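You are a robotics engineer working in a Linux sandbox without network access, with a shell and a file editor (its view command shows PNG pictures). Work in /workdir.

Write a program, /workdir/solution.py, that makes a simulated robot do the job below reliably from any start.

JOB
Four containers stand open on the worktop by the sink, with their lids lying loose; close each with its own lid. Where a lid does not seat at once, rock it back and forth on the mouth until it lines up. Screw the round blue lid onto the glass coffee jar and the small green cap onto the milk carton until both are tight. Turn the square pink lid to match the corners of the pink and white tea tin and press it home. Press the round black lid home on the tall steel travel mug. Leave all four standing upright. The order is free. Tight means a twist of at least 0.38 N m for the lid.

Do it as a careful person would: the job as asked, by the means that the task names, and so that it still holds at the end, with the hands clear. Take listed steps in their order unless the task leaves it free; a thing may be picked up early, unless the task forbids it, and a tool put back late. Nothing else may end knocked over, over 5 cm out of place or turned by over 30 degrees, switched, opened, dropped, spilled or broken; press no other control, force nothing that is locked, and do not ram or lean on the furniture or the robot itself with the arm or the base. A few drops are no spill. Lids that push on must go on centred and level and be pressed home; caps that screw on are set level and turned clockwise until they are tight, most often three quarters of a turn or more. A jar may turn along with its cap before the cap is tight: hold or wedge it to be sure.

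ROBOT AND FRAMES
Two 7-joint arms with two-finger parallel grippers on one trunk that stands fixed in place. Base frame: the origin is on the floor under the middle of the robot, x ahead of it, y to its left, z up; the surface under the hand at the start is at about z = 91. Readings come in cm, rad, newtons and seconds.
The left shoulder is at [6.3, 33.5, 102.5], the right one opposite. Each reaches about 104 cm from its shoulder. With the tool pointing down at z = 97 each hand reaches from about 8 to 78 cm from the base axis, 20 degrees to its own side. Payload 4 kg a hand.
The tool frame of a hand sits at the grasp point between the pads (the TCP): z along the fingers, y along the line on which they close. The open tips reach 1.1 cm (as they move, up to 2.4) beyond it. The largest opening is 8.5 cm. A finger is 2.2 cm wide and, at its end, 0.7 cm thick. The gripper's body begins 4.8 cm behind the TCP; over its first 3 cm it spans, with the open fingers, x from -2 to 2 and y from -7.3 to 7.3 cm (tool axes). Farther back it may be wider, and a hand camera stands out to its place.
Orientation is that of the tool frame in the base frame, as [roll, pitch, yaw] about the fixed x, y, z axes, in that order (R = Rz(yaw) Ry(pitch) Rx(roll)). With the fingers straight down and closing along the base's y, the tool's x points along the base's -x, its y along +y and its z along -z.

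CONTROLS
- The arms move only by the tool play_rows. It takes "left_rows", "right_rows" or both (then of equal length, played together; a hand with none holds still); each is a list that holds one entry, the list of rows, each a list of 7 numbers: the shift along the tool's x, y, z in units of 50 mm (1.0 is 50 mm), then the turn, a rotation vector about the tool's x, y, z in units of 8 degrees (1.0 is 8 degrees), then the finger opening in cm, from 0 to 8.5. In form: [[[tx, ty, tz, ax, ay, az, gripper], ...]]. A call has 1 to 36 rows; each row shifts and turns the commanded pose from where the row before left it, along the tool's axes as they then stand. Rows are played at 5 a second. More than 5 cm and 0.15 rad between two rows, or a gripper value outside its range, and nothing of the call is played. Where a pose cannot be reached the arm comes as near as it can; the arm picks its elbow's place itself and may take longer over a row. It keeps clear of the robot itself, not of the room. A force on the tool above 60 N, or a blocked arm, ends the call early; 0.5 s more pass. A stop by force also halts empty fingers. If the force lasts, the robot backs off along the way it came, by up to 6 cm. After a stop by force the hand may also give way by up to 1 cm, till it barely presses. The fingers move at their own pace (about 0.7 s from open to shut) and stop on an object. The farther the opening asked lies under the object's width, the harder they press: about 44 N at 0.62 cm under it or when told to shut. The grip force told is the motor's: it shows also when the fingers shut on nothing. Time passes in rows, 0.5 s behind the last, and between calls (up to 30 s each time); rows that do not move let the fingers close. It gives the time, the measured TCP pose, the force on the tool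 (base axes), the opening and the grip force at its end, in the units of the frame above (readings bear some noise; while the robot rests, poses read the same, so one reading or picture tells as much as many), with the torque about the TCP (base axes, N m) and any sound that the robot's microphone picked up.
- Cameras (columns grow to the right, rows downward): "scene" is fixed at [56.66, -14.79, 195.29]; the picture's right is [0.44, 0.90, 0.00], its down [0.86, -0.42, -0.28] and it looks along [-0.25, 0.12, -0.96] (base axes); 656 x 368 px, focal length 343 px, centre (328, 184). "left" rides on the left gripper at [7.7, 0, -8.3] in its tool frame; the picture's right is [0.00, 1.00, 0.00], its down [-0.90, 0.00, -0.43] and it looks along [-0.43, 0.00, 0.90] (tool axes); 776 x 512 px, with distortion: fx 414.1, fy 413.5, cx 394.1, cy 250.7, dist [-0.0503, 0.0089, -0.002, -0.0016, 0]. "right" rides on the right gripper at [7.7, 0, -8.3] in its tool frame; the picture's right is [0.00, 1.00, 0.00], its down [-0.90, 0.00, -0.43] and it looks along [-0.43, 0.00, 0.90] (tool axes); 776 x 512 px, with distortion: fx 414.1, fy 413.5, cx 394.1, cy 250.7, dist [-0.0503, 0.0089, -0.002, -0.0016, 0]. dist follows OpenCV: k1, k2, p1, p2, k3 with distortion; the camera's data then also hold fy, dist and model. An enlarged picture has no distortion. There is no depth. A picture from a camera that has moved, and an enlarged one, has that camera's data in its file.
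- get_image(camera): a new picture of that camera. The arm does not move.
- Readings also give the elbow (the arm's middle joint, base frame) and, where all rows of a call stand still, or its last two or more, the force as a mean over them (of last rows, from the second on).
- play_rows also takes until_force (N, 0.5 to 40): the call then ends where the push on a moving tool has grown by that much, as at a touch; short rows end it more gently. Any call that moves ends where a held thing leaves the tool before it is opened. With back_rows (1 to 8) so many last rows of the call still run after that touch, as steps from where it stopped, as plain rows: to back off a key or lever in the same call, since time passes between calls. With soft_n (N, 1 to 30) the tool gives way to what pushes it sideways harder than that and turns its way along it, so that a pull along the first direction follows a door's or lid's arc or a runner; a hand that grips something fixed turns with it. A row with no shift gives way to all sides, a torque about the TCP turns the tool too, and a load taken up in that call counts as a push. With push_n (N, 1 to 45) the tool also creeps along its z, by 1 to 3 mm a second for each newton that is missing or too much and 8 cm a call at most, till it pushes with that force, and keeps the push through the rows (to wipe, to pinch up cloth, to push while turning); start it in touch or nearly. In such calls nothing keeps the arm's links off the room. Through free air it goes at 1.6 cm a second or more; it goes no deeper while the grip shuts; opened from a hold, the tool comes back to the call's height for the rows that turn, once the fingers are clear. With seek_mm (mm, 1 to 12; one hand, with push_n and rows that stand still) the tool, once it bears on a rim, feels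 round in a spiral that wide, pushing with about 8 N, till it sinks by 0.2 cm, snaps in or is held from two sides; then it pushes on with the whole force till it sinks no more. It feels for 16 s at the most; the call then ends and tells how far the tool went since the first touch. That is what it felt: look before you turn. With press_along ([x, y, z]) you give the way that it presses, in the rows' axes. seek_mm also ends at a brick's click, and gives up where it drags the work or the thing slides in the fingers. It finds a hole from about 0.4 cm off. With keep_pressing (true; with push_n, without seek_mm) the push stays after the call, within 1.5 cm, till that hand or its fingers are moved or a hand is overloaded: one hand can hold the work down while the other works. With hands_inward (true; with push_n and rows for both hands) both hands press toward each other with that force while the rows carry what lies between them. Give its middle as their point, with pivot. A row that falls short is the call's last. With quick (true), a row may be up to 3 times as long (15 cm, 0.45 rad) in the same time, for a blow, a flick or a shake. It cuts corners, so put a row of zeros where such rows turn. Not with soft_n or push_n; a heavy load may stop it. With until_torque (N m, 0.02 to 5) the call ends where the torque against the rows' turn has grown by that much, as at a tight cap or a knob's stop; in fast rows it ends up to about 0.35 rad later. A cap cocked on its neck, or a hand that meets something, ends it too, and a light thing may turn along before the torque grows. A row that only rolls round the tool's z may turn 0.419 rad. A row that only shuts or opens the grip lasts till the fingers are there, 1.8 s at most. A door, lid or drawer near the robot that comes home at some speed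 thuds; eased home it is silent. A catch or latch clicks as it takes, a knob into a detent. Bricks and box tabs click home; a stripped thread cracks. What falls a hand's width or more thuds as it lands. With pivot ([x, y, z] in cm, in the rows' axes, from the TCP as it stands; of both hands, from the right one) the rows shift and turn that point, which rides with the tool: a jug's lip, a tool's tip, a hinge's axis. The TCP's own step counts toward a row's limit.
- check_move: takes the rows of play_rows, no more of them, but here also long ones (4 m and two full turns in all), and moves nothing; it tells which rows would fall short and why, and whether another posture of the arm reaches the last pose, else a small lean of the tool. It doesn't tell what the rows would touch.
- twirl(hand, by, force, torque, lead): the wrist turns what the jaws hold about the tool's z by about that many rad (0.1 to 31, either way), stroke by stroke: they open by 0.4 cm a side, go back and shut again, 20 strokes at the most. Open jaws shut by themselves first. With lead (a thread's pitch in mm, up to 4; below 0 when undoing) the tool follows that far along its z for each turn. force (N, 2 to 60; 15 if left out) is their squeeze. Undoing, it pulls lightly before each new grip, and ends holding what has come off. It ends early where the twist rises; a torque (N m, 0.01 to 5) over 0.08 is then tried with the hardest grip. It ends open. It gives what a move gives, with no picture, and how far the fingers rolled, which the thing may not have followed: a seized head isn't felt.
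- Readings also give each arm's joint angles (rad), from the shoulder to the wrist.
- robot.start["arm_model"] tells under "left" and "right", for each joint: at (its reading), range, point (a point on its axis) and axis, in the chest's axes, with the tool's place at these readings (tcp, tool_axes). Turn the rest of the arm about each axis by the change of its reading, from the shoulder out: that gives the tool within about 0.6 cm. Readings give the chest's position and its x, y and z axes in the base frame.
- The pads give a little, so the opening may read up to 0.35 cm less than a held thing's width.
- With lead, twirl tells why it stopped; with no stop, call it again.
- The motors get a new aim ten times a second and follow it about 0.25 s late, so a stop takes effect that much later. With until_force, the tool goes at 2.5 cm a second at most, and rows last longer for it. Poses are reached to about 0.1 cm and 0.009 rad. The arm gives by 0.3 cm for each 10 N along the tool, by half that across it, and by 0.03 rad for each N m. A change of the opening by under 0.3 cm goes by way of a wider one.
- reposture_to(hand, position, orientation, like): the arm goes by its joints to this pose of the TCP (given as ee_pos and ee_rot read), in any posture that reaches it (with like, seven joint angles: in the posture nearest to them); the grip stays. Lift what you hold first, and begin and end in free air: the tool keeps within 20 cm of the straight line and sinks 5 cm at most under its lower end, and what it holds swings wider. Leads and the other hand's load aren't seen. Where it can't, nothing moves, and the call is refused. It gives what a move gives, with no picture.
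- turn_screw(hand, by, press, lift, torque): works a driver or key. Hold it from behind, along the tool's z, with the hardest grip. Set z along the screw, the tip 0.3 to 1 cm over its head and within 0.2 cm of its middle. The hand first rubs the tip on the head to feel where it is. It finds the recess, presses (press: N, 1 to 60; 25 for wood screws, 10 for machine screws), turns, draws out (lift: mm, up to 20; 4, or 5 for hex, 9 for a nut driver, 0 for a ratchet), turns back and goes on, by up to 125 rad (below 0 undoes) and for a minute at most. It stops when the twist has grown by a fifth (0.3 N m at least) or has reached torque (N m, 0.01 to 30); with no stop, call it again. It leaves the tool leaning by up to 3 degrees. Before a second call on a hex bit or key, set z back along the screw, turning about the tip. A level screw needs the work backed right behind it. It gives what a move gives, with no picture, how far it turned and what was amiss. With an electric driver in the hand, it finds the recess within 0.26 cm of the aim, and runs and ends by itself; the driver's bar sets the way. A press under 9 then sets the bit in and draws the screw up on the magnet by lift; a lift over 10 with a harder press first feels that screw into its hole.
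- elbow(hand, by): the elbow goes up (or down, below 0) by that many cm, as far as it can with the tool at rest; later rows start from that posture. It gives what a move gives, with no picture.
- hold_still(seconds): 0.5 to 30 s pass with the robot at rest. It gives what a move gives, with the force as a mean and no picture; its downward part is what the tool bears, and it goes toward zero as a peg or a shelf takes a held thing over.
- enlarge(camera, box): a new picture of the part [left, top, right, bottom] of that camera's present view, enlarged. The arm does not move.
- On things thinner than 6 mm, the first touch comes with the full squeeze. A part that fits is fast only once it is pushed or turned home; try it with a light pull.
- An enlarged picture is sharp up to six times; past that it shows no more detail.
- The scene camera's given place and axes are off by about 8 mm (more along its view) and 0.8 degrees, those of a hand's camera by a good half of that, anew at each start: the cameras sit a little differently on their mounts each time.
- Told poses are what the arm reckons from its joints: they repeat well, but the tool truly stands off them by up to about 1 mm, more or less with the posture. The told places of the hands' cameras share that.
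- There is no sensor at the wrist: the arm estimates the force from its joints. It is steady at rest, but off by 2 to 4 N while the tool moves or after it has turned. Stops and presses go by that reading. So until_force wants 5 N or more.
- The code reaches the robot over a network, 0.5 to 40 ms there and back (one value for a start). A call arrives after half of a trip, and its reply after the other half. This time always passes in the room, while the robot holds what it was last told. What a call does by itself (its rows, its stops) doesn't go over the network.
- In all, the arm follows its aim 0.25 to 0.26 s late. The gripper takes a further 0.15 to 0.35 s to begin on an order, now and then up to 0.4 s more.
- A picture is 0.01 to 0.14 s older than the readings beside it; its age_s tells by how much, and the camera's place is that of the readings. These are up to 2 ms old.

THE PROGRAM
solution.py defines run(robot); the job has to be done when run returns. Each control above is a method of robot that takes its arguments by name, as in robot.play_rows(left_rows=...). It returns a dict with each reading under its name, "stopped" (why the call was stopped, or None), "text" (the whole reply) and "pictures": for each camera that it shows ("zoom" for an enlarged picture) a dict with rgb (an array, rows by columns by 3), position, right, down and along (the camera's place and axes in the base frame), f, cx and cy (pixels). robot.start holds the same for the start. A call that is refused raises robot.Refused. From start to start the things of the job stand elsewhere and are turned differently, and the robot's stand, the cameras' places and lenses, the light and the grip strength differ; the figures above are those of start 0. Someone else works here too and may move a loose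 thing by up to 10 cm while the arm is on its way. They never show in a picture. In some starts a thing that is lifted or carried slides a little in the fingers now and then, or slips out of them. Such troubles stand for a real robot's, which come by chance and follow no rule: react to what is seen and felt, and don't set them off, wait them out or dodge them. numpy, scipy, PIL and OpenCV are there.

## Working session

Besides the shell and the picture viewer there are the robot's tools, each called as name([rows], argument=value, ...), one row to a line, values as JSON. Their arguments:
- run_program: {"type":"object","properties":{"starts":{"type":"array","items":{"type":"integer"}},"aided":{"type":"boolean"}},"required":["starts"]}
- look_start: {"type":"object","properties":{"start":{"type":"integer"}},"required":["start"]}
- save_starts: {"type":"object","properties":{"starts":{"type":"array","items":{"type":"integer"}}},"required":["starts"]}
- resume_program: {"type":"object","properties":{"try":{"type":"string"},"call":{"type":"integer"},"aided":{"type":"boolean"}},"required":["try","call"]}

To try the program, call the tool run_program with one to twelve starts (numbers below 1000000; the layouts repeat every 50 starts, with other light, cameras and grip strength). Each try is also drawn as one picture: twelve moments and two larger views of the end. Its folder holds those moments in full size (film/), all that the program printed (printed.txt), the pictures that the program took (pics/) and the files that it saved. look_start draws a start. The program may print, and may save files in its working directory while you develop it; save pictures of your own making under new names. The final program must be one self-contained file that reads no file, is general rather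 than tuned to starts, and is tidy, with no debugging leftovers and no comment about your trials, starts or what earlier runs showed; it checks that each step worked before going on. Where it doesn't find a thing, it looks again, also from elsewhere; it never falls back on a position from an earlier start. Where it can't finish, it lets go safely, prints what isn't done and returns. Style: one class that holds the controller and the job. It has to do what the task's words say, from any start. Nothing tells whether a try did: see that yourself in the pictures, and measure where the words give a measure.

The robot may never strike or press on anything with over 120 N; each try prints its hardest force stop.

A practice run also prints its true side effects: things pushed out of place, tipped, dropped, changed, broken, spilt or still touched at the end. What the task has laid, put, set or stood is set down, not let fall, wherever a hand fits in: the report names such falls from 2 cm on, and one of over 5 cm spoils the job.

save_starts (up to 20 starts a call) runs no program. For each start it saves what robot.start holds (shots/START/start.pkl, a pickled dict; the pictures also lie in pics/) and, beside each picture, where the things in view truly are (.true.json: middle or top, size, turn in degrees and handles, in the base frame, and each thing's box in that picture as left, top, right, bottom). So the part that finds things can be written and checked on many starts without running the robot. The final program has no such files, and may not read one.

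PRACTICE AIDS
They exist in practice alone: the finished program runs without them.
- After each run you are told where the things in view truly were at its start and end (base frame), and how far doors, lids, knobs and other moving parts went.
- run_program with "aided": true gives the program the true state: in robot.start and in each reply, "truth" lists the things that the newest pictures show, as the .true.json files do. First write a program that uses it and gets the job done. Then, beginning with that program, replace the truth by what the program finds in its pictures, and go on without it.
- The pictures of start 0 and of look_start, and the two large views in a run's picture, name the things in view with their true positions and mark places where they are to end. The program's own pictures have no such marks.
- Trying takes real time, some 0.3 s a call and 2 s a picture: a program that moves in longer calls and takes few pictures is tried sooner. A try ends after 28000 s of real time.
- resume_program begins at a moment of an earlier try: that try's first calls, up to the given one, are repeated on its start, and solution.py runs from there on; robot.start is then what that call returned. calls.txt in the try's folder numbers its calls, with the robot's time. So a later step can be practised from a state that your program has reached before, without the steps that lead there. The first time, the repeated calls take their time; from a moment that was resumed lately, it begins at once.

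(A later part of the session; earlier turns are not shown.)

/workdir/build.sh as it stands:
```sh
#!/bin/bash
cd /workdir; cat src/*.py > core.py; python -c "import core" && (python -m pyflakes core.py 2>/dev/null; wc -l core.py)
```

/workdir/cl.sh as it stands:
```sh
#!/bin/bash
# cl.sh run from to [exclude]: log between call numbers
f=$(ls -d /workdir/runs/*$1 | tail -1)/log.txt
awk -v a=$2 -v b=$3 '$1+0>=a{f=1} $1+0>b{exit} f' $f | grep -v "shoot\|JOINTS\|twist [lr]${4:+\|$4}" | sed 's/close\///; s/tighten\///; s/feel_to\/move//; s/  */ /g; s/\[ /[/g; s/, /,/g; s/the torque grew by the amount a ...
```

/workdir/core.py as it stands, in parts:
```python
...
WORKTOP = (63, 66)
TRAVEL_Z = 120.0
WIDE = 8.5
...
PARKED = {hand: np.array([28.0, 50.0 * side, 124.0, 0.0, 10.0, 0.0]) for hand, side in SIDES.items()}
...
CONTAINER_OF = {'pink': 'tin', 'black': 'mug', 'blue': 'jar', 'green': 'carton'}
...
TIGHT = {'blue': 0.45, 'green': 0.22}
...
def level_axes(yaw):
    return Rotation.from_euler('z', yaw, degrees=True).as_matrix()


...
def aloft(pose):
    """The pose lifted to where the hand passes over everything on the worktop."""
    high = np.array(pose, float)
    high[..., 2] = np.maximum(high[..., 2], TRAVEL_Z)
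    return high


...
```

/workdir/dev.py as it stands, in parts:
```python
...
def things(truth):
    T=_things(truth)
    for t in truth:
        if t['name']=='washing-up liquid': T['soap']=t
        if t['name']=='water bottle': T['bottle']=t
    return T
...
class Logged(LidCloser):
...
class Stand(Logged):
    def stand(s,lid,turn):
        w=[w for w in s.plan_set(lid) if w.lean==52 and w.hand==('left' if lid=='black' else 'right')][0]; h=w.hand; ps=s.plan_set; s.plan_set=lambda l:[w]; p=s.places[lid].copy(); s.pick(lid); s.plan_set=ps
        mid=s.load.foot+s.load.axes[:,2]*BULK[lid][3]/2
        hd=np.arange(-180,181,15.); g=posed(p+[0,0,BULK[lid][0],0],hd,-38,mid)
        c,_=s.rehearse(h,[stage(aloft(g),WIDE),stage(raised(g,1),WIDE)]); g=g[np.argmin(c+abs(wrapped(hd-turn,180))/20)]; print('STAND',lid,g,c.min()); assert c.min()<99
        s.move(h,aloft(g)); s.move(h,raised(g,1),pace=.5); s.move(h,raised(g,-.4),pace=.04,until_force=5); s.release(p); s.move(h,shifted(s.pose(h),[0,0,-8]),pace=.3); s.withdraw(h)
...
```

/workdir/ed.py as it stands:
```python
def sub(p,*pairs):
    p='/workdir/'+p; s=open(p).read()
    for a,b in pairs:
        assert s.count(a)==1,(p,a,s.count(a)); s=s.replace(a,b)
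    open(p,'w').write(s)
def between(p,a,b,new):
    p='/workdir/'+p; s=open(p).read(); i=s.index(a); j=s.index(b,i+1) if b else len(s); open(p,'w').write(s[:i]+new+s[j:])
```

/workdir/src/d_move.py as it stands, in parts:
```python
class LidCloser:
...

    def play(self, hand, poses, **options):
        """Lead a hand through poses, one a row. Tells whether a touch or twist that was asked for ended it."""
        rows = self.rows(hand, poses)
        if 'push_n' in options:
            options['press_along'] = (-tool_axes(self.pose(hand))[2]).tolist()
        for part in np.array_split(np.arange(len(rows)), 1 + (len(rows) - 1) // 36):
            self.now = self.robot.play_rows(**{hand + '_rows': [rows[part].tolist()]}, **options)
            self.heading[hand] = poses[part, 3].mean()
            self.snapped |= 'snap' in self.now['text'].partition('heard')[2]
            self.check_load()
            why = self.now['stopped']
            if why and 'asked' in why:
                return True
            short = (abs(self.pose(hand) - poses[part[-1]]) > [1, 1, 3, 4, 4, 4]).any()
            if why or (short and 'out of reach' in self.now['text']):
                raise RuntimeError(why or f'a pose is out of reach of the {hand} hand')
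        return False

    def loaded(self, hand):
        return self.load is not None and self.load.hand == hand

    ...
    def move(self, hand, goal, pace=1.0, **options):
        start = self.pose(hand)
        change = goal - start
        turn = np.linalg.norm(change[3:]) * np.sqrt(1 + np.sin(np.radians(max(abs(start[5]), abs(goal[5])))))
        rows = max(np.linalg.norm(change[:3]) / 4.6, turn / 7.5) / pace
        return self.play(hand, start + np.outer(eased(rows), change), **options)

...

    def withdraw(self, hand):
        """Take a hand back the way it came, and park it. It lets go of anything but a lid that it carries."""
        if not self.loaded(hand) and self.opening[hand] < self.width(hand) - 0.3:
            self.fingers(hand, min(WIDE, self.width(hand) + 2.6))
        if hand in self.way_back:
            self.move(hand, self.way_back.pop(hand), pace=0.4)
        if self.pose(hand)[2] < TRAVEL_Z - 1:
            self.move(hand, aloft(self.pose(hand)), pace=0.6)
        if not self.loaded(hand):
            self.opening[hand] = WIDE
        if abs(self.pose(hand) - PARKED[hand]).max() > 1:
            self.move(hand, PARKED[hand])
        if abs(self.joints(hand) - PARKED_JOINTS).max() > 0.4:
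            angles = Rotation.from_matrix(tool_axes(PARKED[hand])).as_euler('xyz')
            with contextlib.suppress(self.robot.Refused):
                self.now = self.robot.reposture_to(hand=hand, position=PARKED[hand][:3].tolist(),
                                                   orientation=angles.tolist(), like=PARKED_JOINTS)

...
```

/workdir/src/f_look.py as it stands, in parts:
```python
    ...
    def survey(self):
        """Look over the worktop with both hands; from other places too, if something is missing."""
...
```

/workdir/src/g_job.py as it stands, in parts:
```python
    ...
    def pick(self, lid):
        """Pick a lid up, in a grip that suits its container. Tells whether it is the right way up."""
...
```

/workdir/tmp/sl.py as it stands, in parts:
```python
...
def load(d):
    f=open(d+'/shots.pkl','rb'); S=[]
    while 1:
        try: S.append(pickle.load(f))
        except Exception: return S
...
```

```bash
cd /workdir && cat src/b_arm.py src/e_plan.py
```

```text
# ---------------------------------------------------------------- poses and arm geometry

def tool_axes(pose):
    """The tool's axes, as columns, for one pose or a stack of them."""
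    turn = Rotation.from_euler('ZXY', pose[..., [3, 5, 4]] * [1, 1, -1], degrees=True)
    return turn.as_matrix() * [1, -1, -1]


def level_axes(yaw):
    return Rotation.from_euler('z', yaw, degrees=True).as_matrix()


def pose_of(position, axes, heading):
    """The pose of a tool frame, with its heading wound as near as may be to the given one."""
    turn, bank, lean = Rotation.from_matrix(axes * [1, -1, -1]).as_euler('ZXY', degrees=True)
    return np.r_[position, heading + wrapped(turn - heading), -lean, bank]


def wrapped(angle, period=360):
    return (angle + period / 2) % period - period / 2


def shifted(pose, offset):
    """The pose moved by an offset in its own axes."""
    moved = np.array(pose, float)
    moved[..., :3] += np.einsum('...ij,...j->...i', tool_axes(moved), offset)
    return moved


def raised(pose, by):
    return pose + np.array([0, 0, by, 0, 0, 0])


def aloft(pose):
    """The pose lifted to where the hand passes over everything on the worktop."""
    high = np.array(pose, float)
    high[..., 2] = np.maximum(high[..., 2], TRAVEL_Z)
    return high


def short_of(grip):
    """The pose from which a hand has a last look at a lid before it goes for this grip."""
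    return raised(shifted(grip, [0, 0, -5]), 2)


def posed(point, heading, lean, offset, bank=0):
    """The pose with these angles that has its tool point `offset` at `point`."""
    return shifted(np.stack(np.broadcast_arrays(*point[:3], heading, lean, bank), -1), -np.asarray(offset))


def swung(pose, centre, by):
    """The pose turned clockwise about the upright line through `centre`."""
    turned = np.array(pose, float)
    arm = (turned[..., 0] - centre[0] + 1j * (turned[..., 1] - centre[1])) * np.exp(-1j * np.radians(by))
    turned[..., 0], turned[..., 1] = centre[0] + arm.real, centre[1] + arm.imag
    turned[..., 3] -= by
    return turned


def eased(rows):
    """Shares of a way that takes so many rows at full speed, with a soft start and stop."""
    count = int(rows) + 3
    speed = np.minimum(np.minimum(np.arange(1, count + 1), np.arange(count, 0, -1)), 3)
    return np.cumsum(speed) / speed.sum()


def loose(lid):
    """The opening that just passes a lid."""
    return min(WIDE, 2 * BULK[lid][0] + 1.4)


def tip_reach(opening):
    """How far the fingertips stand beyond the TCP."""
    return np.sqrt(5.715 ** 2 - (opening / 2 - 0.54) ** 2) - 3.25


def point_under_tips(opening, lean, gap):
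    """The tool point that lies `gap` under the lowest part of the leaning fingertips."""
    sin, cos = np.sin(np.radians(lean)), np.cos(np.radians(lean))
    across = -0.77 * np.clip(np.divide(lean, 30), -1, 1)
    drop = gap + (1.1 - abs(across)) * abs(sin)
    return np.stack([across - drop * sin, 0 * sin, tip_reach(opening) + drop * cos], -1)


def grip_point(lid, lean):
    """Where the foot of a held lid belongs, in the tool's axes."""
    return point_under_tips(2 * BULK[lid][0], lean, GRIP_RISE[lid])


def sight_point(distance):
    """A tool point that the camera sees past whatever the fingers hold."""
    return np.array([7.7, 0, -8.3]) + np.multiply.outer(distance, [-0.14, 0, 0.99])


def arm_frames(arm, joints):
    """TCPs, tool axes, joint points and joint axes for a stack of joint readings."""
    turn = np.tile(np.eye(3), (len(joints), 1, 1))
    shift = np.tile(arm.chest, (len(joints), 1))
    points, axes = [], []
    for point, axis, angle in zip(arm.point, arm.axis, (joints - arm.at).T[:, :, None, None]):
        points.append(turn @ point + shift)
        axes.append(turn @ axis)
        cross = np.cross(np.eye(3), axis / np.linalg.norm(axis))
        turn = turn @ (np.eye(3) + np.sin(angle) * cross + (1 - np.cos(angle)) * (cross @ cross))
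        shift = points[-1] - turn @ point
    return turn @ arm.tcp + shift, turn @ arm.tool_axes.T, np.stack(points, 1), np.stack(axes, 1)


def follow(arm, joints, position, axes):
    """Least joint motion to nearby tool frames: the new joints, what is still missing, and the joint points."""
    for _ in range(3):
        tcp, now, points, spins = arm_frames(arm, joints)
        miss = np.c_[(position - tcp) / 30, np.cross(now, axes, axis=1).sum(2) / 2]
        rates = np.concatenate([np.cross(spins, tcp[:, None] - points) / 30, spins], 2)
        step = rates @ np.linalg.solve(rates.transpose(0, 2, 1) @ rates + 1e-3 * np.eye(6), miss[..., None])
        joints = np.clip(joints + step[..., 0], *arm.range.T)
    return joints, 30 * np.linalg.norm(miss, axis=1), points


def hand_balls(opening):
    """Balls [x, y, z, radius] in the tool's axes: those meant to touch the work, and the rest of the hand."""
    half, tip = opening / 2, tip_reach(opening)
    pads = [(0, side * (half + 0.4), tip - back, 1.2) for side in (1, -1) for back in (1.0, 2.8)]
    body = [(0, 0, -10.5, 3.9), (0, 0, -14, 4.0), (0, 0, -18, 4.1), (0, 0, -22, 4.3), (0, 0, -26.5, 4.6),
            (0, 0, -31, 5.3), (8.3, 0, -9.5, 2.1), (5.7, 0, -15, 2.7), (-3.6, 0, -9.7, 2.3)]
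    for side in (1, -1):
        body += [(0, side * (half + 1.2), tip - 4.9, 2.0), (0, side * (4.4 + 0.18 * half), tip - 8.5, 2.1),
                 (0, side * 1.8, -7.2, 2.4), (5.5, side * 3, -15, 2.6)]
    return np.array(pads), np.array(body)


def link_balls(points):
    """Balls along the upper arm and the forearm, for stacks of joint points."""
    shoulder, elbow, wrist = points[:, 1], points[:, 3], points[:, 5]
    centres = np.concatenate([np.linspace(elbow, shoulder, 6)[:4], np.linspace(elbow, wrist, 6)[1:5]])
    return np.concatenate([centres, np.full((*centres.shape[:2], 1), 5.3)], 2).transpose(1, 0, 2)


def carried(balls, position, axes):
    """Balls given in a stack of frames, in the base frame."""
    centres = position[:, None] + balls[:, :3] @ axes.transpose(0, 2, 1)
    return np.concatenate([centres, np.broadcast_to(balls[:, 3:], (*centres.shape[:2], 1))], 2)


def outline(half_x, half_y, corner, count):
    """Points evenly along a rounded rectangle, and their outward normals."""
    angles = np.linspace(0.001, 2 * np.pi + 0.001, 241)
    normals = np.c_[np.cos(angles), np.sin(angles)]
    points = np.sign(normals) * [half_x - corner, half_y - corner] + corner * normals
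    along = np.r_[0, np.cumsum(np.linalg.norm(np.diff(points, axis=0), axis=1))]
    even = (np.arange(count) + 0.5) * along[-1] / count
    both = np.stack([np.interp(even, along, column) for column in np.c_[points, normals].T], 1)
    return both[:, :2], both[:, 2:]


def lid_balls(lid):
    half, _, corner, height = BULK[lid]
    ball = height / 2
    ring = outline(half - ball, half - ball, corner - ball, 12)[0]
    return np.c_[ring, np.full((12, 2), ball)]


def box_gap(balls, boxes):
    """Least gap between each set of balls and the boxes [x, y, yaw, half x, half y, corner, bottom, top]."""
    gap = np.full(len(balls), 99.0)
    for x, y, yaw, half_x, half_y, corner, bottom, top in boxes:
        flat = (balls[..., 0] - x + 1j * (balls[..., 1] - y)) * np.exp(-1j * np.radians(yaw))
        aside = np.hypot(np.maximum(abs(flat.real) - half_x + corner, 0),
                         np.maximum(abs(flat.imag) - half_y + corner, 0)) - corner
        above = np.maximum(balls[..., 2] - top, bottom - balls[..., 2])
        gap = np.minimum(gap, (np.hypot(np.maximum(aside, 0), np.maximum(above, 0)) - balls[..., 3]).min(1))
    return gap


def ball_gap(balls, others):
    """Least gap between each set of balls and one other set."""
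    centres, rest = balls[..., :3], others[:, :3]
    squares = (centres ** 2).sum(-1)[..., None] + (rest ** 2).sum(-1) - 2 * centres @ rest.T
    return (np.sqrt(np.maximum(squares, 0)) - balls[..., 3:] - others[:, 3]).min((-1, -2))


def choices(*values):
    """Every combination of the values, as one array for each."""
    return np.array(list(itertools.product(*values)), float).T


def ranked(cost, **columns):
    """The variants that have a finite cost, the cheapest first, each with its entry of every column."""
    return [SimpleNamespace(cost=cost[i], **{name: column[i] for name, column in columns.items()})
            for i in np.argsort(cost) if np.isfinite(cost[i])]


def cheapest(ways, task):
    if not ways:
        raise RuntimeError(f'there is no way to {task}')
    return min(ways, key=lambda way: way.cost)


def stage(pose, opening, near=(), load=None, about=None):
    """A leg of a planned motion.

    `near` names the things that the pads may touch on it, `load` is a held lid with its grip point,
    and `about` is the centre of a leg that swings rather than goes straight.
    """
    return SimpleNamespace(pose=pose, opening=opening, near=near, load=load, about=about)

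    # ------------------------------------------------------------ planning

    def boxes(self, names):
        """The named things as boxes."""
        boxes = []
        for name in names:
            x, y, z, yaw = self.places[name]
            half_x, half_y, corner, height = BULK[name]
            boxes.append((x, y, yaw, half_x, half_y, corner, z, z + height))
            if name == 'soap':
                boxes.append((x - 3.7, y, 0, 3.8, 0.8, 0.5, z + 17, z + 20))
        return boxes

    def fixtures(self):
        """The two walls, the tap and the robot's own posts, as boxes."""
        back, left = self.corner
        return [(back + 49, 0, 0, 50, 200, 0, 0, 300), (0, left + 105, 0, 200, 50, 0, 0, 300),
                (back - 13, left - 93, 0, 14, 6, 2, 0, 135), (-6, 0, 0, 4, 4, 4, 0, 200),
                (6, 33, 0, 7, 7, 7, 0, 108), (6, -33, 0, 7, 7, 7, 0, 108)]

    def arm_balls(self, hand, joints=None, opening=WIDE):
        """A whole arm as balls, where it is now or at the given joint readings."""
        joints = self.joints(hand) if joints is None else joints
        tcp, axes, points, _ = arm_frames(self.arms[hand], joints[None])
        return np.concatenate([carried(np.vstack(hand_balls(opening)), tcp, axes), link_balls(points)], 1)[0]

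    def rehearse(self, hand, stages, start=None):
        """Follow many variants of a motion on the arm model.

        Gives the cost of each (infinite where it is out of reach or touches something) and the joint
        readings at the end of each stage. `start` is a stack of poses with their joint readings.
        """
        arm, count = self.arms[hand], max(len(np.atleast_2d(leg.pose)) for leg in stages)
        pose, joints = start or (self.pose(hand), self.joints(hand))
        pose, joints = pose + np.zeros((count, 6)), joints + np.zeros((count, 7))
        other = self.arm_balls(OTHER[hand])
        room, slack, travel, ends = np.full(count, 9.0), np.ones(count), np.zeros(count), []
        live = np.arange(count)
        for leg in stages:
            goal = leg.pose + np.zeros((count, 6))
            pads, body = hand_balls(leg.opening)
            near = self.boxes(name for name in self.places if name in leg.near)
            far = self.boxes(name for name in self.places if name not in leg.near) + self.fixtures()
            low = min(pose[:, 2].min(), goal[:, 2].min()) < TRAVEL_Z
            steps = 1 + int((abs(goal - pose)[live] / ([2.5 if low else 5] * 3 + [12] * 3)).max(initial=0))
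            for part in np.arange(1, steps + 1) / steps:
                if not len(live):
                    break
                change = (goal - pose)[live] * part
                now = pose[live] + change if leg.about is None else swung(pose[live], leg.about, -change[:, 3])
                axes = tool_axes(now)
                moved, miss, points = follow(arm, joints[live], now[:, :3], axes)
                travel[live] += np.linalg.norm(moved - joints[live], axis=1)
                joints[live] = moved
                tips = carried(pads, now[:, :3], axes)
                rest = np.concatenate([carried(body, now[:, :3], axes), link_balls(points)], 1)
                if leg.load:
                    foot = shifted(now, (leg.load[1] + np.zeros((count, 3)))[live]) * [1, 1, 1, 1, 0, 0]
                    load = carried(lid_balls(leg.load[0]), foot[:, :3], tool_axes(foot) * [1, -1, -1])
                    tips = np.concatenate([tips, load], 1)
                whole = np.concatenate([tips, rest], 1)
                room[live] = np.min([room[live], box_gap(whole, far), ball_gap(whole, other) - 0.5,
                                     2 * ((rest[..., 2] - rest[..., 3]).min(1) - TABLE_Z - 0.3)], 0)
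                free = np.minimum(moved - arm.range[:, 0] - [0, 0, 0, 0.2, 0, 0, 0], arm.range[:, 1] - moved)
                slack[live] = np.minimum(slack[live], free.min(1))
                live = live[(miss < 0.3) & (room[live] > 0.3) & (slack[live] > 0.03) & (box_gap(rest, near) > 0)]
            pose = goal
            ends.append(joints.copy())
        cost = np.full(count, np.inf)
        cost[live] = 5 * np.exp(-room[live] / 1.2) + 3 * np.exp(-slack[live] / 0.15) + 0.05 * travel[live]
        return cost + self.variety * self.random.random(count), ends

    def plan_set(self, lid):
        """Ways to pick a lid up and set it on its container, the best first."""
        place, ways = self.places[lid], []
        headings = place[3] % 90 + np.arange(-270, 181, 90) if lid == 'pink' else np.arange(-180, 181, 15)
        lean, heading = choices([0, 12, 22, 32, 42, 52], headings)
        grip = posed(place, heading, lean, grip_point(lid, lean))
        before, opening = short_of(grip), loose(lid)
        for hand in SIDES:
            cost, ends = self.rehearse(hand, [
                stage(aloft(before), WIDE), stage(before, WIDE), stage(grip, opening, [lid]),
                stage(aloft(grip), opening, [lid])])
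            best = [min(np.flatnonzero(lean == value), key=cost.__getitem__) for value in np.unique(lean)]
            best = np.array([index for index in best if np.isfinite(cost[index])])
            if len(best):
                for way in self.plan_put(hand, lid, grip_point(lid, lean[best]), aloft(grip[best]), ends[-1][best]):
                    index = best[way.index]
                    ways.append(SimpleNamespace(hand=hand, heading=heading[index], lean=lean[index], put=way,
                                                cost=way.cost + cost[index] + (lean[index] / 40) ** 2))
        return sorted(ways, key=lambda way: way.cost)

    def plan_put(self, hand, lid, feet, poses, joints):
        """Ways to bring a lid onto its container, from several poses that hold it by the tool points `feet`."""
        container = CONTAINER_OF[lid]
        mouth, opening = self.mouth(container), loose(lid)
        headings = mouth[3] % 90 + np.arange(-270, 181, 90) if lid == 'pink' else np.arange(-150, 151, 15)
        index, heading, distance = choices(range(len(poses)), headings, [20, 25, 31])
        index = index.astype(int)
        lean, load, near = poses[index, 4], (lid, feet[index]), [lid, container]
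        look = posed(mouth, heading, lean, sight_point(distance))
        hover = raised(posed(mouth, heading, lean, feet[index]), 1.5)
        seat = raised(hover, -1.5 - HOME[lid])
        turned = swung(seat, mouth, FIRST_TURN * (lid == 'green'))
        cost, _ = self.rehearse(hand, [
            stage(aloft(look), opening, [lid], load), stage(look, opening, [lid], load),
            stage(hover, opening, near, load), stage(seat, opening, near, load),
            stage(turned, opening, near, about=mouth), stage(aloft(turned), opening, near)],
            (poses[index], joints[index]))
        cost += 0.06 * (distance - 20) + np.where(look[:, 2] > hover[:, 2] + 0.5, 0, np.inf)
        return ranked(cost, index=index, heading=heading, distance=distance)

    def plan_down(self):
        """Ways to set the held lid down on a free part of the worktop, the best first."""
        lid, (back, left) = self.load.lid, self.corner
        x, y, heading = choices(back - np.arange(32, 53, 5), left - np.arange(11, 56, 4), np.arange(-90, 91, 45))
        pose = posed([x, y, TABLE_Z], heading, self.holding_at(np.zeros(4))[4], self.load.foot)
        cost, _ = self.rehearse(self.load.hand, [stage(goal, loose(lid), load=(lid, self.load.foot))
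                                                 for goal in (aloft(pose), pose)])
        place = np.c_[x, y, np.full(len(x), TABLE_Z), heading]
        room = box_gap(place[:, None] * [1, 1, 1, 0], self.boxes(self.places))
        return ranked(cost + 8 * np.exp(-room / 5), pose=pose, place=place)

    def plan_tip(self, lid):
        """Ways to tip a standing lid over onto free worktop with a fingertip, top up if may be."""
        place, (half, _, _, height), ways = self.places[lid], BULK[lid], []
        turn, heading, lean = choices([180, 0], np.arange(-135, 136, 22.5), [0, 20, 40])
        push = np.c_[np.cos(np.radians(place[3] + turn)), np.sin(np.radians(place[3] + turn))]
        start, end = (posed([*(place[:2] + ahead * push).T, TABLE_Z + 1.55 * half], heading, lean,
                            point_under_tips(0.5, lean, 0)) for ahead in (-height / 2 - 2.8, 0.3 * half))
        landing = np.c_[place[:2] + (half + height / 2) * push, np.tile([TABLE_Z, 0], (len(push), 1))]
        inside = np.minimum(self.corner - landing[:, :2], landing[:, :2] - self.corner + WORKTOP).min(1)
        room = np.minimum(box_gap(landing[:, None], self.boxes(set(self.places) - {lid})), inside)
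        for hand in SIDES:
            cost, _ = self.rehearse(hand, [stage(pose, 0.5, [lid]) for pose in (aloft(start), start, end)])
            ways += ranked(cost + 2 * (turn == 0) + 12 * np.exp((half - room) / 2),
                           hand=[hand] * len(cost), start=start, end=end)
        return ways

    def plan_handover(self):
        """Ways for the free hand to take the held lid from its other side, the best first."""
        giver, lid = self.load.hand, self.load.lid
        side, lean = SIDES[giver], self.holding_at(np.zeros(4))[4]
        x, y, z, turn, bank = choices([38, 48, 58], [-8, 0, 8], [124, 134], [-25, 0, 25], [-65, -45, -25, 25, 45, 65])
        foot = self.load.foot + BULK[lid][3] * self.load.axes[:, 2]
        give = posed([x, y, z], turn - 90 * side, 90 + lean, foot, bank)
        take = posed([x, y, z], turn + 90 * side, 90, grip_point(lid, 0), 90 * np.sign(bank) - bank)
        cost = (self.rehearse(giver, [stage(give, WIDE), stage(shifted(give, [0, 0, -7]), WIDE)])[0]
                + self.rehearse(OTHER[giver], [stage(shifted(take, [0, 0, -8]), WIDE), stage(take, WIDE)])[0])
        return ranked(cost, give=give, take=take)

    def hold_poses(self, container, side, roll, lean, height):
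        """The poses that lead a hand to a container from the direction `side`: over it, before it and round it."""
        place = self.places[container]
        side = side + (place[3] if container == 'carton' else 0)
        short = 2.9 if container == 'carton' else np.maximum(0.072 * (73 - abs(lean)), 0)
        spots = [place[0] + 1j * place[1] - np.exp(1j * np.radians(side)) * (short + back) for back in (3, 3, 0)]
        return [posed([spot.real, spot.imag, TABLE_Z + rise], side + roll, lean, np.zeros(3))
                for spot, rise in zip(spots, (BULK[container][3] + 5, height, height))]

    def plan_hold(self, hand, lid, turns):
        """Ways to hold a container with this hand that leave room for one of the other hand's `turns`."""
        container = CONTAINER_OF[lid]
        if container == 'jar':
            sides = np.arange(-140, 141, 10)
            holds = np.c_[choices(sides, [0], [56, 64, 73, 80, 87], [7, 10]),
                          choices(sides, [180, -180], [-56, -68], [10])]
        else:
            sides = np.array([-180, 0]) - self.places[container][3] // 180 * 180
            holds = np.c_[choices(sides, [0], [62, 75, 88], [7.5, 10, 13, 16]),
                          choices(sides, [180, -180], [-48, -60, -75], [10, 13, 16])]
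        poses, (_, _, lean, height) = self.hold_poses(container, *holds), holds
        cost, ends = self.rehearse(hand, [stage(pose, WIDE, [container, lid]) for pose in (aloft(poses[0]), *poses)])
        cost += 0.03 * height + 1.0 * (lean < 0) + 0.1 * np.maximum(73 - abs(lean), 0) * (container == 'jar')
        swept, turn_cost = np.array([turn.swept for turn in turns]), np.array([turn.cost for turn in turns])
        ways = ranked(cost, hold=holds.T, joints=ends[-1])[:60]
        for way in ways:
            room = ball_gap(swept, self.arm_balls(hand, way.joints))
            costs = turn_cost + np.where(room > 1, 9 * np.exp(-room / 1.4), np.inf)
            way.hand, way.turn, way.cost = hand, turns[costs.argmin()], way.cost + costs.min()
        return [way for way in ways if np.isfinite(way.cost)]

    def plan_tighten(self, lid):
        """Ways to hold a container and turn its lid, the best first. The carton may have to `spin` for them."""
        place, ways = self.places[CONTAINER_OF[lid]], []
        yaw = place[3]
        for hand in SIDES:
            turns = self.plan_turn(OTHER[hand], lid)
            for spin in range(0, 180 if lid == 'green' else 1, 15) if turns else ():
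                place[3] = yaw - spin
                for way in self.plan_hold(hand, lid, turns):
                    way.spin, way.cost = spin, way.cost + 2.0 * (spin > 0) + spin / 120
                    ways.append(way)
            place[3] = yaw
        return sorted(ways, key=lambda way: way.cost)

    def plan_turn(self, hand, lid):
        """Ways to grip a lid that sits on its container and swing it clockwise, the best first."""
        place, opening, near = self.places[lid], loose(lid), [lid, CONTAINER_OF[lid]]
        lean, middle, swing = choices([0, 15, 28, 40, 52, 64, 76], np.arange(-135, 136, 15), [120, 75, 40])
        grip = posed(place, middle + swing / 2, lean, grip_point(lid, lean))
        before = short_of(grip)
        cost, ends = self.rehearse(hand, [
            stage(aloft(before), WIDE), stage(before, WIDE), stage(grip, opening, near),
            *[stage(swung(grip, place, swing * part), opening, near, about=place) for part in (0.25, 0.5, 0.75, 1)]])
        cost += (lean / 55) ** 2 + 60 / swing
        swept = []
        for joints in ends:
            tcp, axes, points, _ = arm_frames(self.arms[hand], joints)
            swept += [carried(np.vstack(hand_balls(opening)), tcp, axes), link_balls(points)]
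        return ranked(cost, hand=[hand] * len(cost), heading=grip[:, 3], lean=lean, swing=swing,
                      swept=np.concatenate(swept, 1))

    def mouth(self, container):
        return self.places[container] + [0, 0, BULK[container][3], 0]

    def grip_pose(self, lid, heading, lean):
        place = self.places[lid]
        square = wrapped(place[3] - heading, PERIOD[lid]) if lid in PERIOD else 0
        return posed(place, heading + square, lean, grip_point(lid, lean))

    def holding_at(self, place):
        """The pose that holds the load level at a place."""
        axes = level_axes(place[3]) @ self.load.axes.T
        return pose_of(place[:3] - axes @ self.load.foot, axes, place[3])
```

View /workdir/runs/023_start52/film.png

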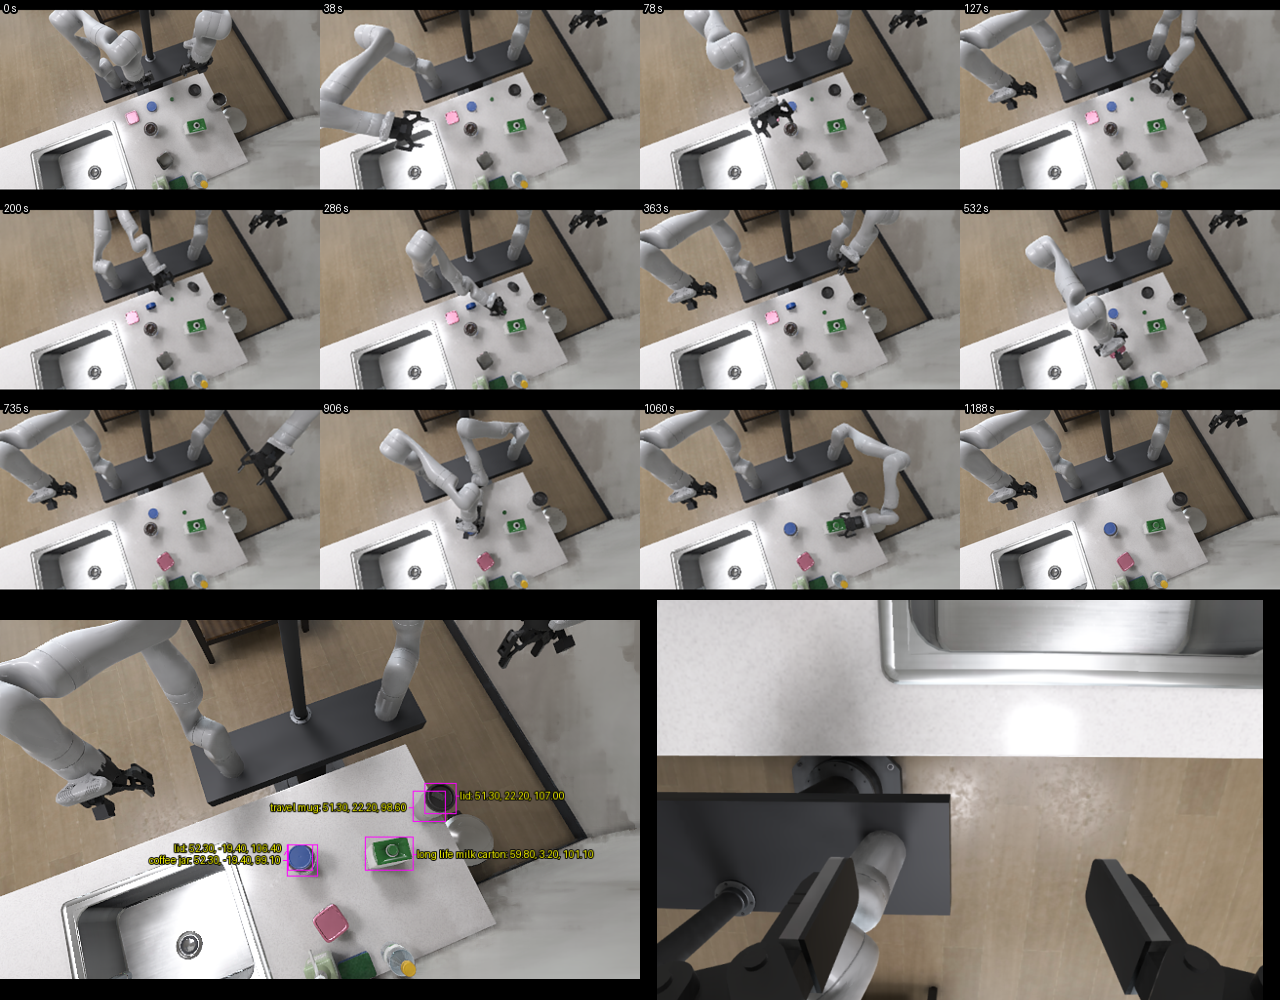

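```bash
cd /workdir && W=260 ./cl.sh 023_start56 205 223; grep -n "Trouble blue" -B6 runs/023_start56/log.txt | cut -c1-260
```

```text
205 450.4 job/regroup/survey/withdraw r [28.04 -50.01 123.98 -0.12 10.03 -0.03] F [0.4,-0.8,-0.9] T [0.1,-0.06,-0.21] w 8.53 
206 473.0 job/fetch/pick/reach_for/approach/move r [30.22 -36.01 120.03 60.04 52.2 0.13] F [-1.1,0.5,-1.0] T [0.04,-0.36,-0.45] w 8.53 
209 483.8 job/fetch/pick/reach_for/approach/ r [30.28 -36.18 97.96 59.99 51.91 -0.09] F [-0.7,2.4,1.1] T [-0.23,0.07,0.0] w 8.53 
FIT pink 0.59 [32.43 -32.21 91. 58.28]
FIT pink 0.59 [32.43 -32.21 91. 58.28]
NOTE locate pink [32.43 -32.21 91. 58.28] err [0.03 0.19 -0. 0.28]
212 489.1 job/fetch/pick/take/settle/ r [32.94 -32.45 94.75 148.24 52.02 0.01] F [-0.2,-0.3,-2.8] T [0.1,0.05,0.1] w 8.53 
213 489.8 job/fetch/pick/take/settle r [32.8 -32.49 94.76 148.08 51.91 -0.02] F [0.0,-0.3,-2.6] T [0.0,0.28,0.05] w 8.53 
214 490.5 job/fetch/pick/take/settle r [32.82 -32.49 94.76 148.08 51.91 -0.02] F [0.0,-0.4,-2.6] T [-0.03,0.26,0.05] w 8.53 
215 491.8 job/fetch/pick/take/settle/ r [32.89 -32.38 92.86 148.69 52.08 0.09] F [-0.8,-0.6,0.9] T [0.12,-0.28,0.21] w 8.53 pink[32.5,-32.3,91.9]y59t180z91.0 
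216 492.5 job/fetch/pick/take/settle r [32.85 -32.46 92.89 148.54 51.97 -0.02] F [-0.9,0.0,1.0] T [-0.04,-0.35,0.3] w 8.53 
217 494.0 job/fetch/pick/take/grip/fingers r [32.85 -32.46 92.9 148.58 52.02 0.06] F [-0.6,0.0,1.3] T [-0.04,-0.38,0.26] w 8.17 pink[32.6,-32.2,91.9]y58t180z91.0 
218 497.3 job/fetch/pick/move r [32.89 -32.54 112.25 148.39 52.02 0.13] F [-1.2,1.2,-0.4] T [-0.11,-0.35,0.1] w 8.17 pink[32.5,-32.2,111.3]y58t180z110.4 ['right hand out of reach,approached as far as the arm can: row 9 (row 9: joint 6 at its end (1 is at the s
Trouble with the pink lid: a pose is out of reach of the right hand.
219 498.0 job/regroup/clear/withdraw/move r [32.85 -32.49 112.39 148.39 52.02 0.13] F [-1.6,1.0,-1.0] T [0.06,-0.2,0.17] w 8.17 pink[32.5,-32.2,111.4]y58t180z110.5 ['right hand out of reach,approached as far as the arm can: row 1 (row 1: joint 6 at its end (1 
While clearing the hands: a pose is out of reach of the right hand.
220 498.7 job/regroup/clear/withdraw/move r [32.87 -32.52 112.62 147.77 51.68 -0.27] F [-0.9,1.2,-0.2] T [0.03,-0.26,0.09] w 8.17 pink[32.5,-32.2,111.7]y58t180z110.7 ['right hand out of reach,approached as far as the arm can: row 1 (row 1: joint 6 at its end (
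While clearing the hands: a pose is out of reach of the right hand.
221 499.5 job/regroup/clear/withdraw/move r [32.87 -32.53 112.88 147.84 51.4 -0.63] F [-1.0,0.6,-0.8] T [0.11,-0.17,0.08] w 8.17 pink[32.5,-32.2,111.9]y58t179z110.9 ['right hand out of reach,approached as far as the arm can: row 1 (row 1: joint 6 at its end (1
While clearing the hands: a pose is out of reach of the right hand.
222 500.2 job/regroup/clear/withdraw/move r [32.84 -32.55 113.09 147.41 51.4 -0.56] F [-0.7,1.0,-1.1] T [-0.08,0.1,0.09] w 8.17 pink[32.5,-32.2,112.1]y57t179z111.1 ['right hand out of reach,approached as far as the arm can: row 1 (row 1: joint 6 at its end (1 
While clearing the hands: a pose is out of reach of the right hand.
Not done: the tea tin is not closed with the pink lid.
Not done: the travel mug is not closed with the black lid.
Not done: the coffee jar is not closed with the blue lid.
Not done: the milk carton is not closed with the green cap.
END closed set() real 768 robot 500.2 {'pink': 111.1,'black': 91.0,'blue': 91.0,'green': 91.0}
89-76 175.5 pick/reach_for/look/shoot r [ 34.11 -18.72  98.49 104.96  52.02   0.13] F [0.7, 0.9, 0.0] T [-0.12, 0.47, 0.25] w 8.53  
90-77 get_image pick/reach_for/look/shoot 
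91-FIT blue 0.82 [ 33.03 -14.08  91.    -0.  ]
92-NOTE locate blue [ 33.03 -14.08  91.    -0.  ] err [ 0.03 -0.08  0.   -0.  ]
93-78 176.7 pick/take/fingers r [ 34.1  -18.73  98.49 105.    52.03  -0.37] F [0.4, 1.5, -0.2] T [-0.14, 0.21, 0.06] w 8.0  
94-79 178.2 pick/take/settle/feel_to/move r [ 33.91 -17.65  97.97 105.12  50.31  -0.06] F [-0.1, 0.7, 3.6] T [-0.29, -0.01, 0.05] w 8.0  pink[34.9, -27.9, 95.1]y64t95z90.9 ["stopped in row 2 (right hand): the force on the tool changed by as much as was asked; 
95:Trouble blue the right hand touched something on its way
```

```bash
cd /workdir && grep -n "TWIST\|screw/swing" runs/023_start52/log.txt | sed 's/  */ /g' | cut -c1-250 | head -40; grep -n "DEPTH\|^LOAD" runs/023_start52/log.txt | tr '\n' ';' | cut -c1-2500
```

```text
490:409 865.5 job/close/tighten/screw/swing r [ 52.12 -19.15 107.48 -67.31 15.53 0.25] F [1.6, 2.7, 9.9] T [0.03, 0.07, 0.2] w 6.55 jar[52.2, -19.3, 99.2]y179t0z91.0 blue[52.2, -19.3, 106.6]y76t0z105.3 
492:TWIST 0.15 {'blue': 0, 'green': 0, 'pink': 0, 'black': 0}
495:TWIST -0.03 {'blue': 75, 'green': 0, 'pink': 0, 'black': 0}
498:415 879.2 job/close/tighten/screw/swing r [ 52.03 -19.04 107.01 -67.59 15.53 0.7 ] F [4.1, 3.4, 11.0] T [0.09, 0.17, 0.32] w 6.55 jar[52.2, -19.4, 99.2]y179t0z91.0 blue[52.2, -19.4, 106.5]y2t0z105.2 
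500:TWIST 0.19 {'blue': 75, 'green': 0, 'pink': 0, 'black': 0}
503:TWIST 0.06 {'blue': 150, 'green': 0, 'pink': 0, 'black': 0}
506:421 893.0 job/close/tighten/screw/swing r [ 52.02 -18.89 107.12 -67.71 15.01 0.25] F [1.5, 5.7, 9.1] T [-0.16, 0.07, 0.13] w 6.53 jar[52.3, -19.4, 99.2]y179t0z91.0 blue[52.2, -19.4, 106.4]y-73t0z105.1 
508:TWIST 0.11 {'blue': 150, 'green': 0, 'pink': 0, 'black': 0}
511:TWIST 0.11 {'blue': 225, 'green': 0, 'pink': 0, 'black': 0}
514:427 906.1 job/close/tighten/screw/swing r [ 51.87 -19.19 107.15 -30.53 15.58 0.25] F [1.3, 2.6, -0.7] T [-0.37, 0.07, 0.0] w 6.48 blue[52.3, -19.4, 106.4]y-110t0z105.1 ['stopped in row 13 (right hand): the torque grew by the amount asked; ']
515:428 907.9 job/close/tighten/screw/swing r [ 51.9 -19.18 107.13 -36.16 15.58 0.2 ] F [0.7, -1.3, -0.4] T [0.03, 0.13, 0.76] w 6.48 jar[52.3, -19.4, 99.2]y177t0z91.0 blue[52.3, -19.4, 106.4]y-116t0z105.1 
517:TWIST 0.75 {'blue': 225, 'green': 0, 'pink': 0, 'black': 0}
520:TWIST 0.07 {'blue': 268, 'green': 0, 'pink': 0, 'black': 0}
628:521 1085.6 job/close/tighten/screw/swing r [ 59.41 3.24 113.35 -7.63 28.3 -0.02] F [1.0, -4.8, 6.4] T [0.62, 0.13, 0.33] w 2.71 green[59.9, 3.2, 111.3]y54t0z110.7 
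630:TWIST 0.3 {'blue': 268, 'green': 50, 'pink': 0, 'black': 0}
633:TWIST 0.24 {'blue': 268, 'green': 125, 'pink': 0, 'black': 0}
636:527 1099.7 job/close/tighten/screw/swing r [ 59.36 3.22 112.97 -7.45 28.19 0.53] F [-0.6, -4.2, 5.0] T [0.47, -0.13, 0.43] w 2.71 carton[59.9, 3.2, 101.1]y80t0z91.0 green[59.9, 3.2, 111.2]y-21t0z110.6 
638:TWIST 0.4 {'blue': 268, 'green': 125, 'pink': 0, 'black': 0}
641:TWIST 0.3 {'blue': 268, 'green': 200, 'pink': 0, 'black': 0}
644:533 1113.9 job/close/tighten/screw/swing r [ 59.49 3.21 112.96 -6.72 28.3 0.28] F [0.4, -2.4, 5.7] T [0.27, 0.38, 0.38] w 2.69 green[59.9, 3.2, 111.1]y-91t0z110.5 
646:TWIST 0.45 {'blue': 268, 'green': 200, 'pink': 0, 'black': 0}
649:TWIST 0.25 {'blue': 268, 'green': 274, 'pink': 0, 'black': 0}
652:539 1124.3 job/close/tighten/screw/swing r [ 59.58 2.77 113.05 58.05 28.07 -0.08] F [-0.2, -2.1, 0.8] T [0.22, -0.32, 0.15] w 2.69 carton[59.8, 3.2, 101.2]y79t0z91.0 green[59.8, 3.2, 111.1]y-92t0z110.5 ['stopped in row 5 (right hand): the torque 
653:540 1126.0 job/close/tighten/screw/swing r [ 59.52 2.85 113.05 51.93 28.19 -0.28] F [0.5, -3.1, 1.7] T [0.35, 0.12, 0.7] w 2.71 carton[59.8, 3.2, 101.1]y78t0z91.0 green[59.8, 3.2, 111.1]y-93t0z110.5 
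655:TWIST 0.71 {'blue': 268, 'green': 274, 'pink': 0, 'black': 0}
658:TWIST 0.3 {'blue': 268, 'green': 290, 'pink': 0, 'black': 0}
661:546 1136.1 job/close/tighten/screw/swing r [ 59.55 2.85 113.36 48.43 28.42 -0.08] F [-1.1, -3.0, 5.2] T [0.55, 0.12, 0.67] w 2.71 carton[59.8, 3.2, 101.1]y79t0z91.0 green[59.8, 3.2, 111.1]y-93t0z110.5 
663:TWIST 0.64 {'blue': 268, 'green': 290, 'pink': 0, 'black': 0}
666:TWIST 0.26 {'blue': 268, 'green': 309, 'pink': 0, 'black': 0}
154:LOAD green [-1.12 -0.    2.71] err [ 0.01  0.02 -0.05];275:LOAD pink [-0.69 -0.    1.7 ] err [-0.07  0.02 -0.08];280:LOAD pink [-0.67 -0.    1.68] err [ 0.04  0.04 -0.07];290:DEPTH pink 0.05;293:DEPTH pink -1.94;297:DEPTH pink -0.17;298:DEPTH pink -0.17;306:DEPTH pink 1.48;359:LOAD black [-0.52  0.    2.31] err [-0.1   0.02  0.02];364:LOAD black [-0.52  0.    2.32] err [-0.06 -0.06  0.01];374:DEPTH black 0.07;377:DEPTH black -1.51;381:DEPTH black 0.06;382:DEPTH black 0.06;390:DEPTH black 0.62;442:LOAD blue [-0.8  -0.    2.39] err [-0.03 -0.02  0.  ];447:LOAD blue [-0.81 -0.    2.39] err [-0.03 -0.03 -0.02];456:DEPTH blue 1.94;570:LOAD green [-0.74  0.    2.81] err [-0.04 -0.08  0.03];577:DEPTH green 0.01;580:DEPTH green -1.31;584:DEPTH green 0.03;585:DEPTH green 0.03;593:DEPTH green 0.41;
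```

```bash
cd /workdir && cat > tmp/e1.py <<'EOF'
import sys; sys.path.insert(0,'/workdir')
from ed import *
sub('src/d_move.py',
('''    def play(self, hand, poses, **options):
        """Lead a hand through poses, one a row. Tells whether a touch or twist that was asked for ended it."""
''','''    def play(self, hand, poses, may_fall_short=False, **options):
        """Lead a hand through poses, one a row. Tells whether a touch or twist that was asked for ended it."""
'''),
('''            short = (abs(self.pose(hand) - poses[part[-1]]) > [1, 1, 3, 4, 4, 4]).any()
            if why or (short and 'out of reach' in self.now['text']):
                raise RuntimeError(why or f'a pose is out of reach of the {hand} hand')
''','''            if why:
                raise RuntimeError(why)
            short = (abs(self.pose(hand) - poses[part[-1]]) > [1, 1, 3, 4, 4, 4]).any()
            if short and 'out of reach' in self.now['text']:
                if may_fall_short:
                    break
                raise RuntimeError(f'a pose is out of reach of the {hand} hand')
'''),
('''        if self.pose(hand)[2] < TRAVEL_Z - 1:
            self.move(hand, aloft(self.pose(hand)), pace=0.6)
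        if not self.loaded(hand):
            self.opening[hand] = WIDE
        if abs(self.pose(hand) - PARKED[hand]).max() > 1:
            self.move(hand, PARKED[hand])
''','''        self.rise(hand)
        if not self.loaded(hand):
            self.opening[hand] = WIDE
        if abs(self.pose(hand) - PARKED[hand]).max() > 1:
            self.move(hand, PARKED[hand], may_fall_short=True)
'''),
('''    def withdraw(self, hand):
''','''    def rise(self, hand):
        """Lift a hand over everything. Where the arm cannot go straight up, it goes a little toward its park."""
        for part in (0, 0.2) * 4:
            pose = self.pose(hand)
            if pose[2] > TRAVEL_Z - 1:
                return
            if part:
                self.move(hand, pose + part * (PARKED[hand] - pose), may_fall_short=True, until_force=12)
            else:
                self.move(hand, aloft(pose), pace=0.6, may_fall_short=True)
        raise RuntimeError(f'the {hand} hand does not get clear')

    def withdraw(self, hand):
'''))
sub('dev.py',
("s.plan_set=lambda l:[w]; p=s.places[lid].copy(); s.pick(lid); s.plan_set=ps","s.plan_set=lambda l:(setattr(s,'plan_set',ps),[w])[1]; p=s.places[lid].copy(); s.pick(lid)"))
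open('dev.py','a').write('''
class Moved(Logged):
    """Pretends that things were elsewhere at the last survey."""
    def shift(s,names):
        for _ in range(200):
            d=s.rng.uniform(2,10)*level_axes(s.rng.uniform(0,360))[:2,0]; p=s.places[names[0]][:2]+d
            if min(np.linalg.norm(q[:2]-p) for n,q in s.places.items() if n not in names)>9.5 and (p<s.corner-6).all() and (p>s.corner-WORKTOP+8).all():
                for n in names: s.places[n][:2]=p
                print('SHIFT',names,d); return
    def close(s,lid):
        if not hasattr(s,'did'): s.did=[]; s.rng=np.random.default_rng(int(abs(s.places['jar'][0])*10))
        s.did.append(lid)
        if s.did.count(lid)==1: s.shift([lid] if s.rng.random()<.5 else [CONTAINER_OF[lid]])
        super().close(lid)
    def tighten(s,lid):
        if 'T'+lid not in s.did: s.did.append('T'+lid); s.shift([CONTAINER_OF[lid],lid])
        super().tighten(lid)
class Askew(Logged):
    """Pretends once that each screw lid went on askew."""
    def screw(s,hand,lid,swing):
        s.did=getattr(s,'did',[])
        if lid in s.did: return super().screw(hand,lid,swing)
        s.did.append(lid); keep=TIGHT[lid]; TIGHT[lid]=-9
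        try: super().screw(hand,lid,swing)
        finally: TIGHT[lid]=keep
def Mixed(robot):
    x,y=things(robot.start['truth'])['jar']['centre'][:2]
    for l in open('/workdir/tmp/mixed.txt'):
        a,b,c=l.split()
        if abs(float(a)-x)+abs(float(b)-y)<0.25: return globals()[c](robot)
    return Logged(robot)
''')
EOF
python tmp/e1.py && ./build.sh && ls shots | tr '\n' ' ' && python - <<'EOF'
import json,glob
for k in (3,4,54,7,57,8,58):
    for f in glob.glob(f'/workdir/shots/{k}/pics/*scene*.true.json'):
        t=json.load(open(f)); t=t if isinstance(t,list) else t.get('things',t)
        print(k,[(x['name'],x.get('centre')) for x in t if x['name']=='coffee jar'])
EOF
```

```text
1488 core.py
0 1 10 11 12 13 14 15 16 17 18 19 2 3 4 5 6 7 8 9 3 [('coffee jar', [58.0, -12.5, 99.1])]
4 [('coffee jar', [46.3, -1.9, 99.1])]
7 [('coffee jar', [45.5, -7.7, 99.1])]
8 [('coffee jar', [50.4, -15.6, 99.1])]
```

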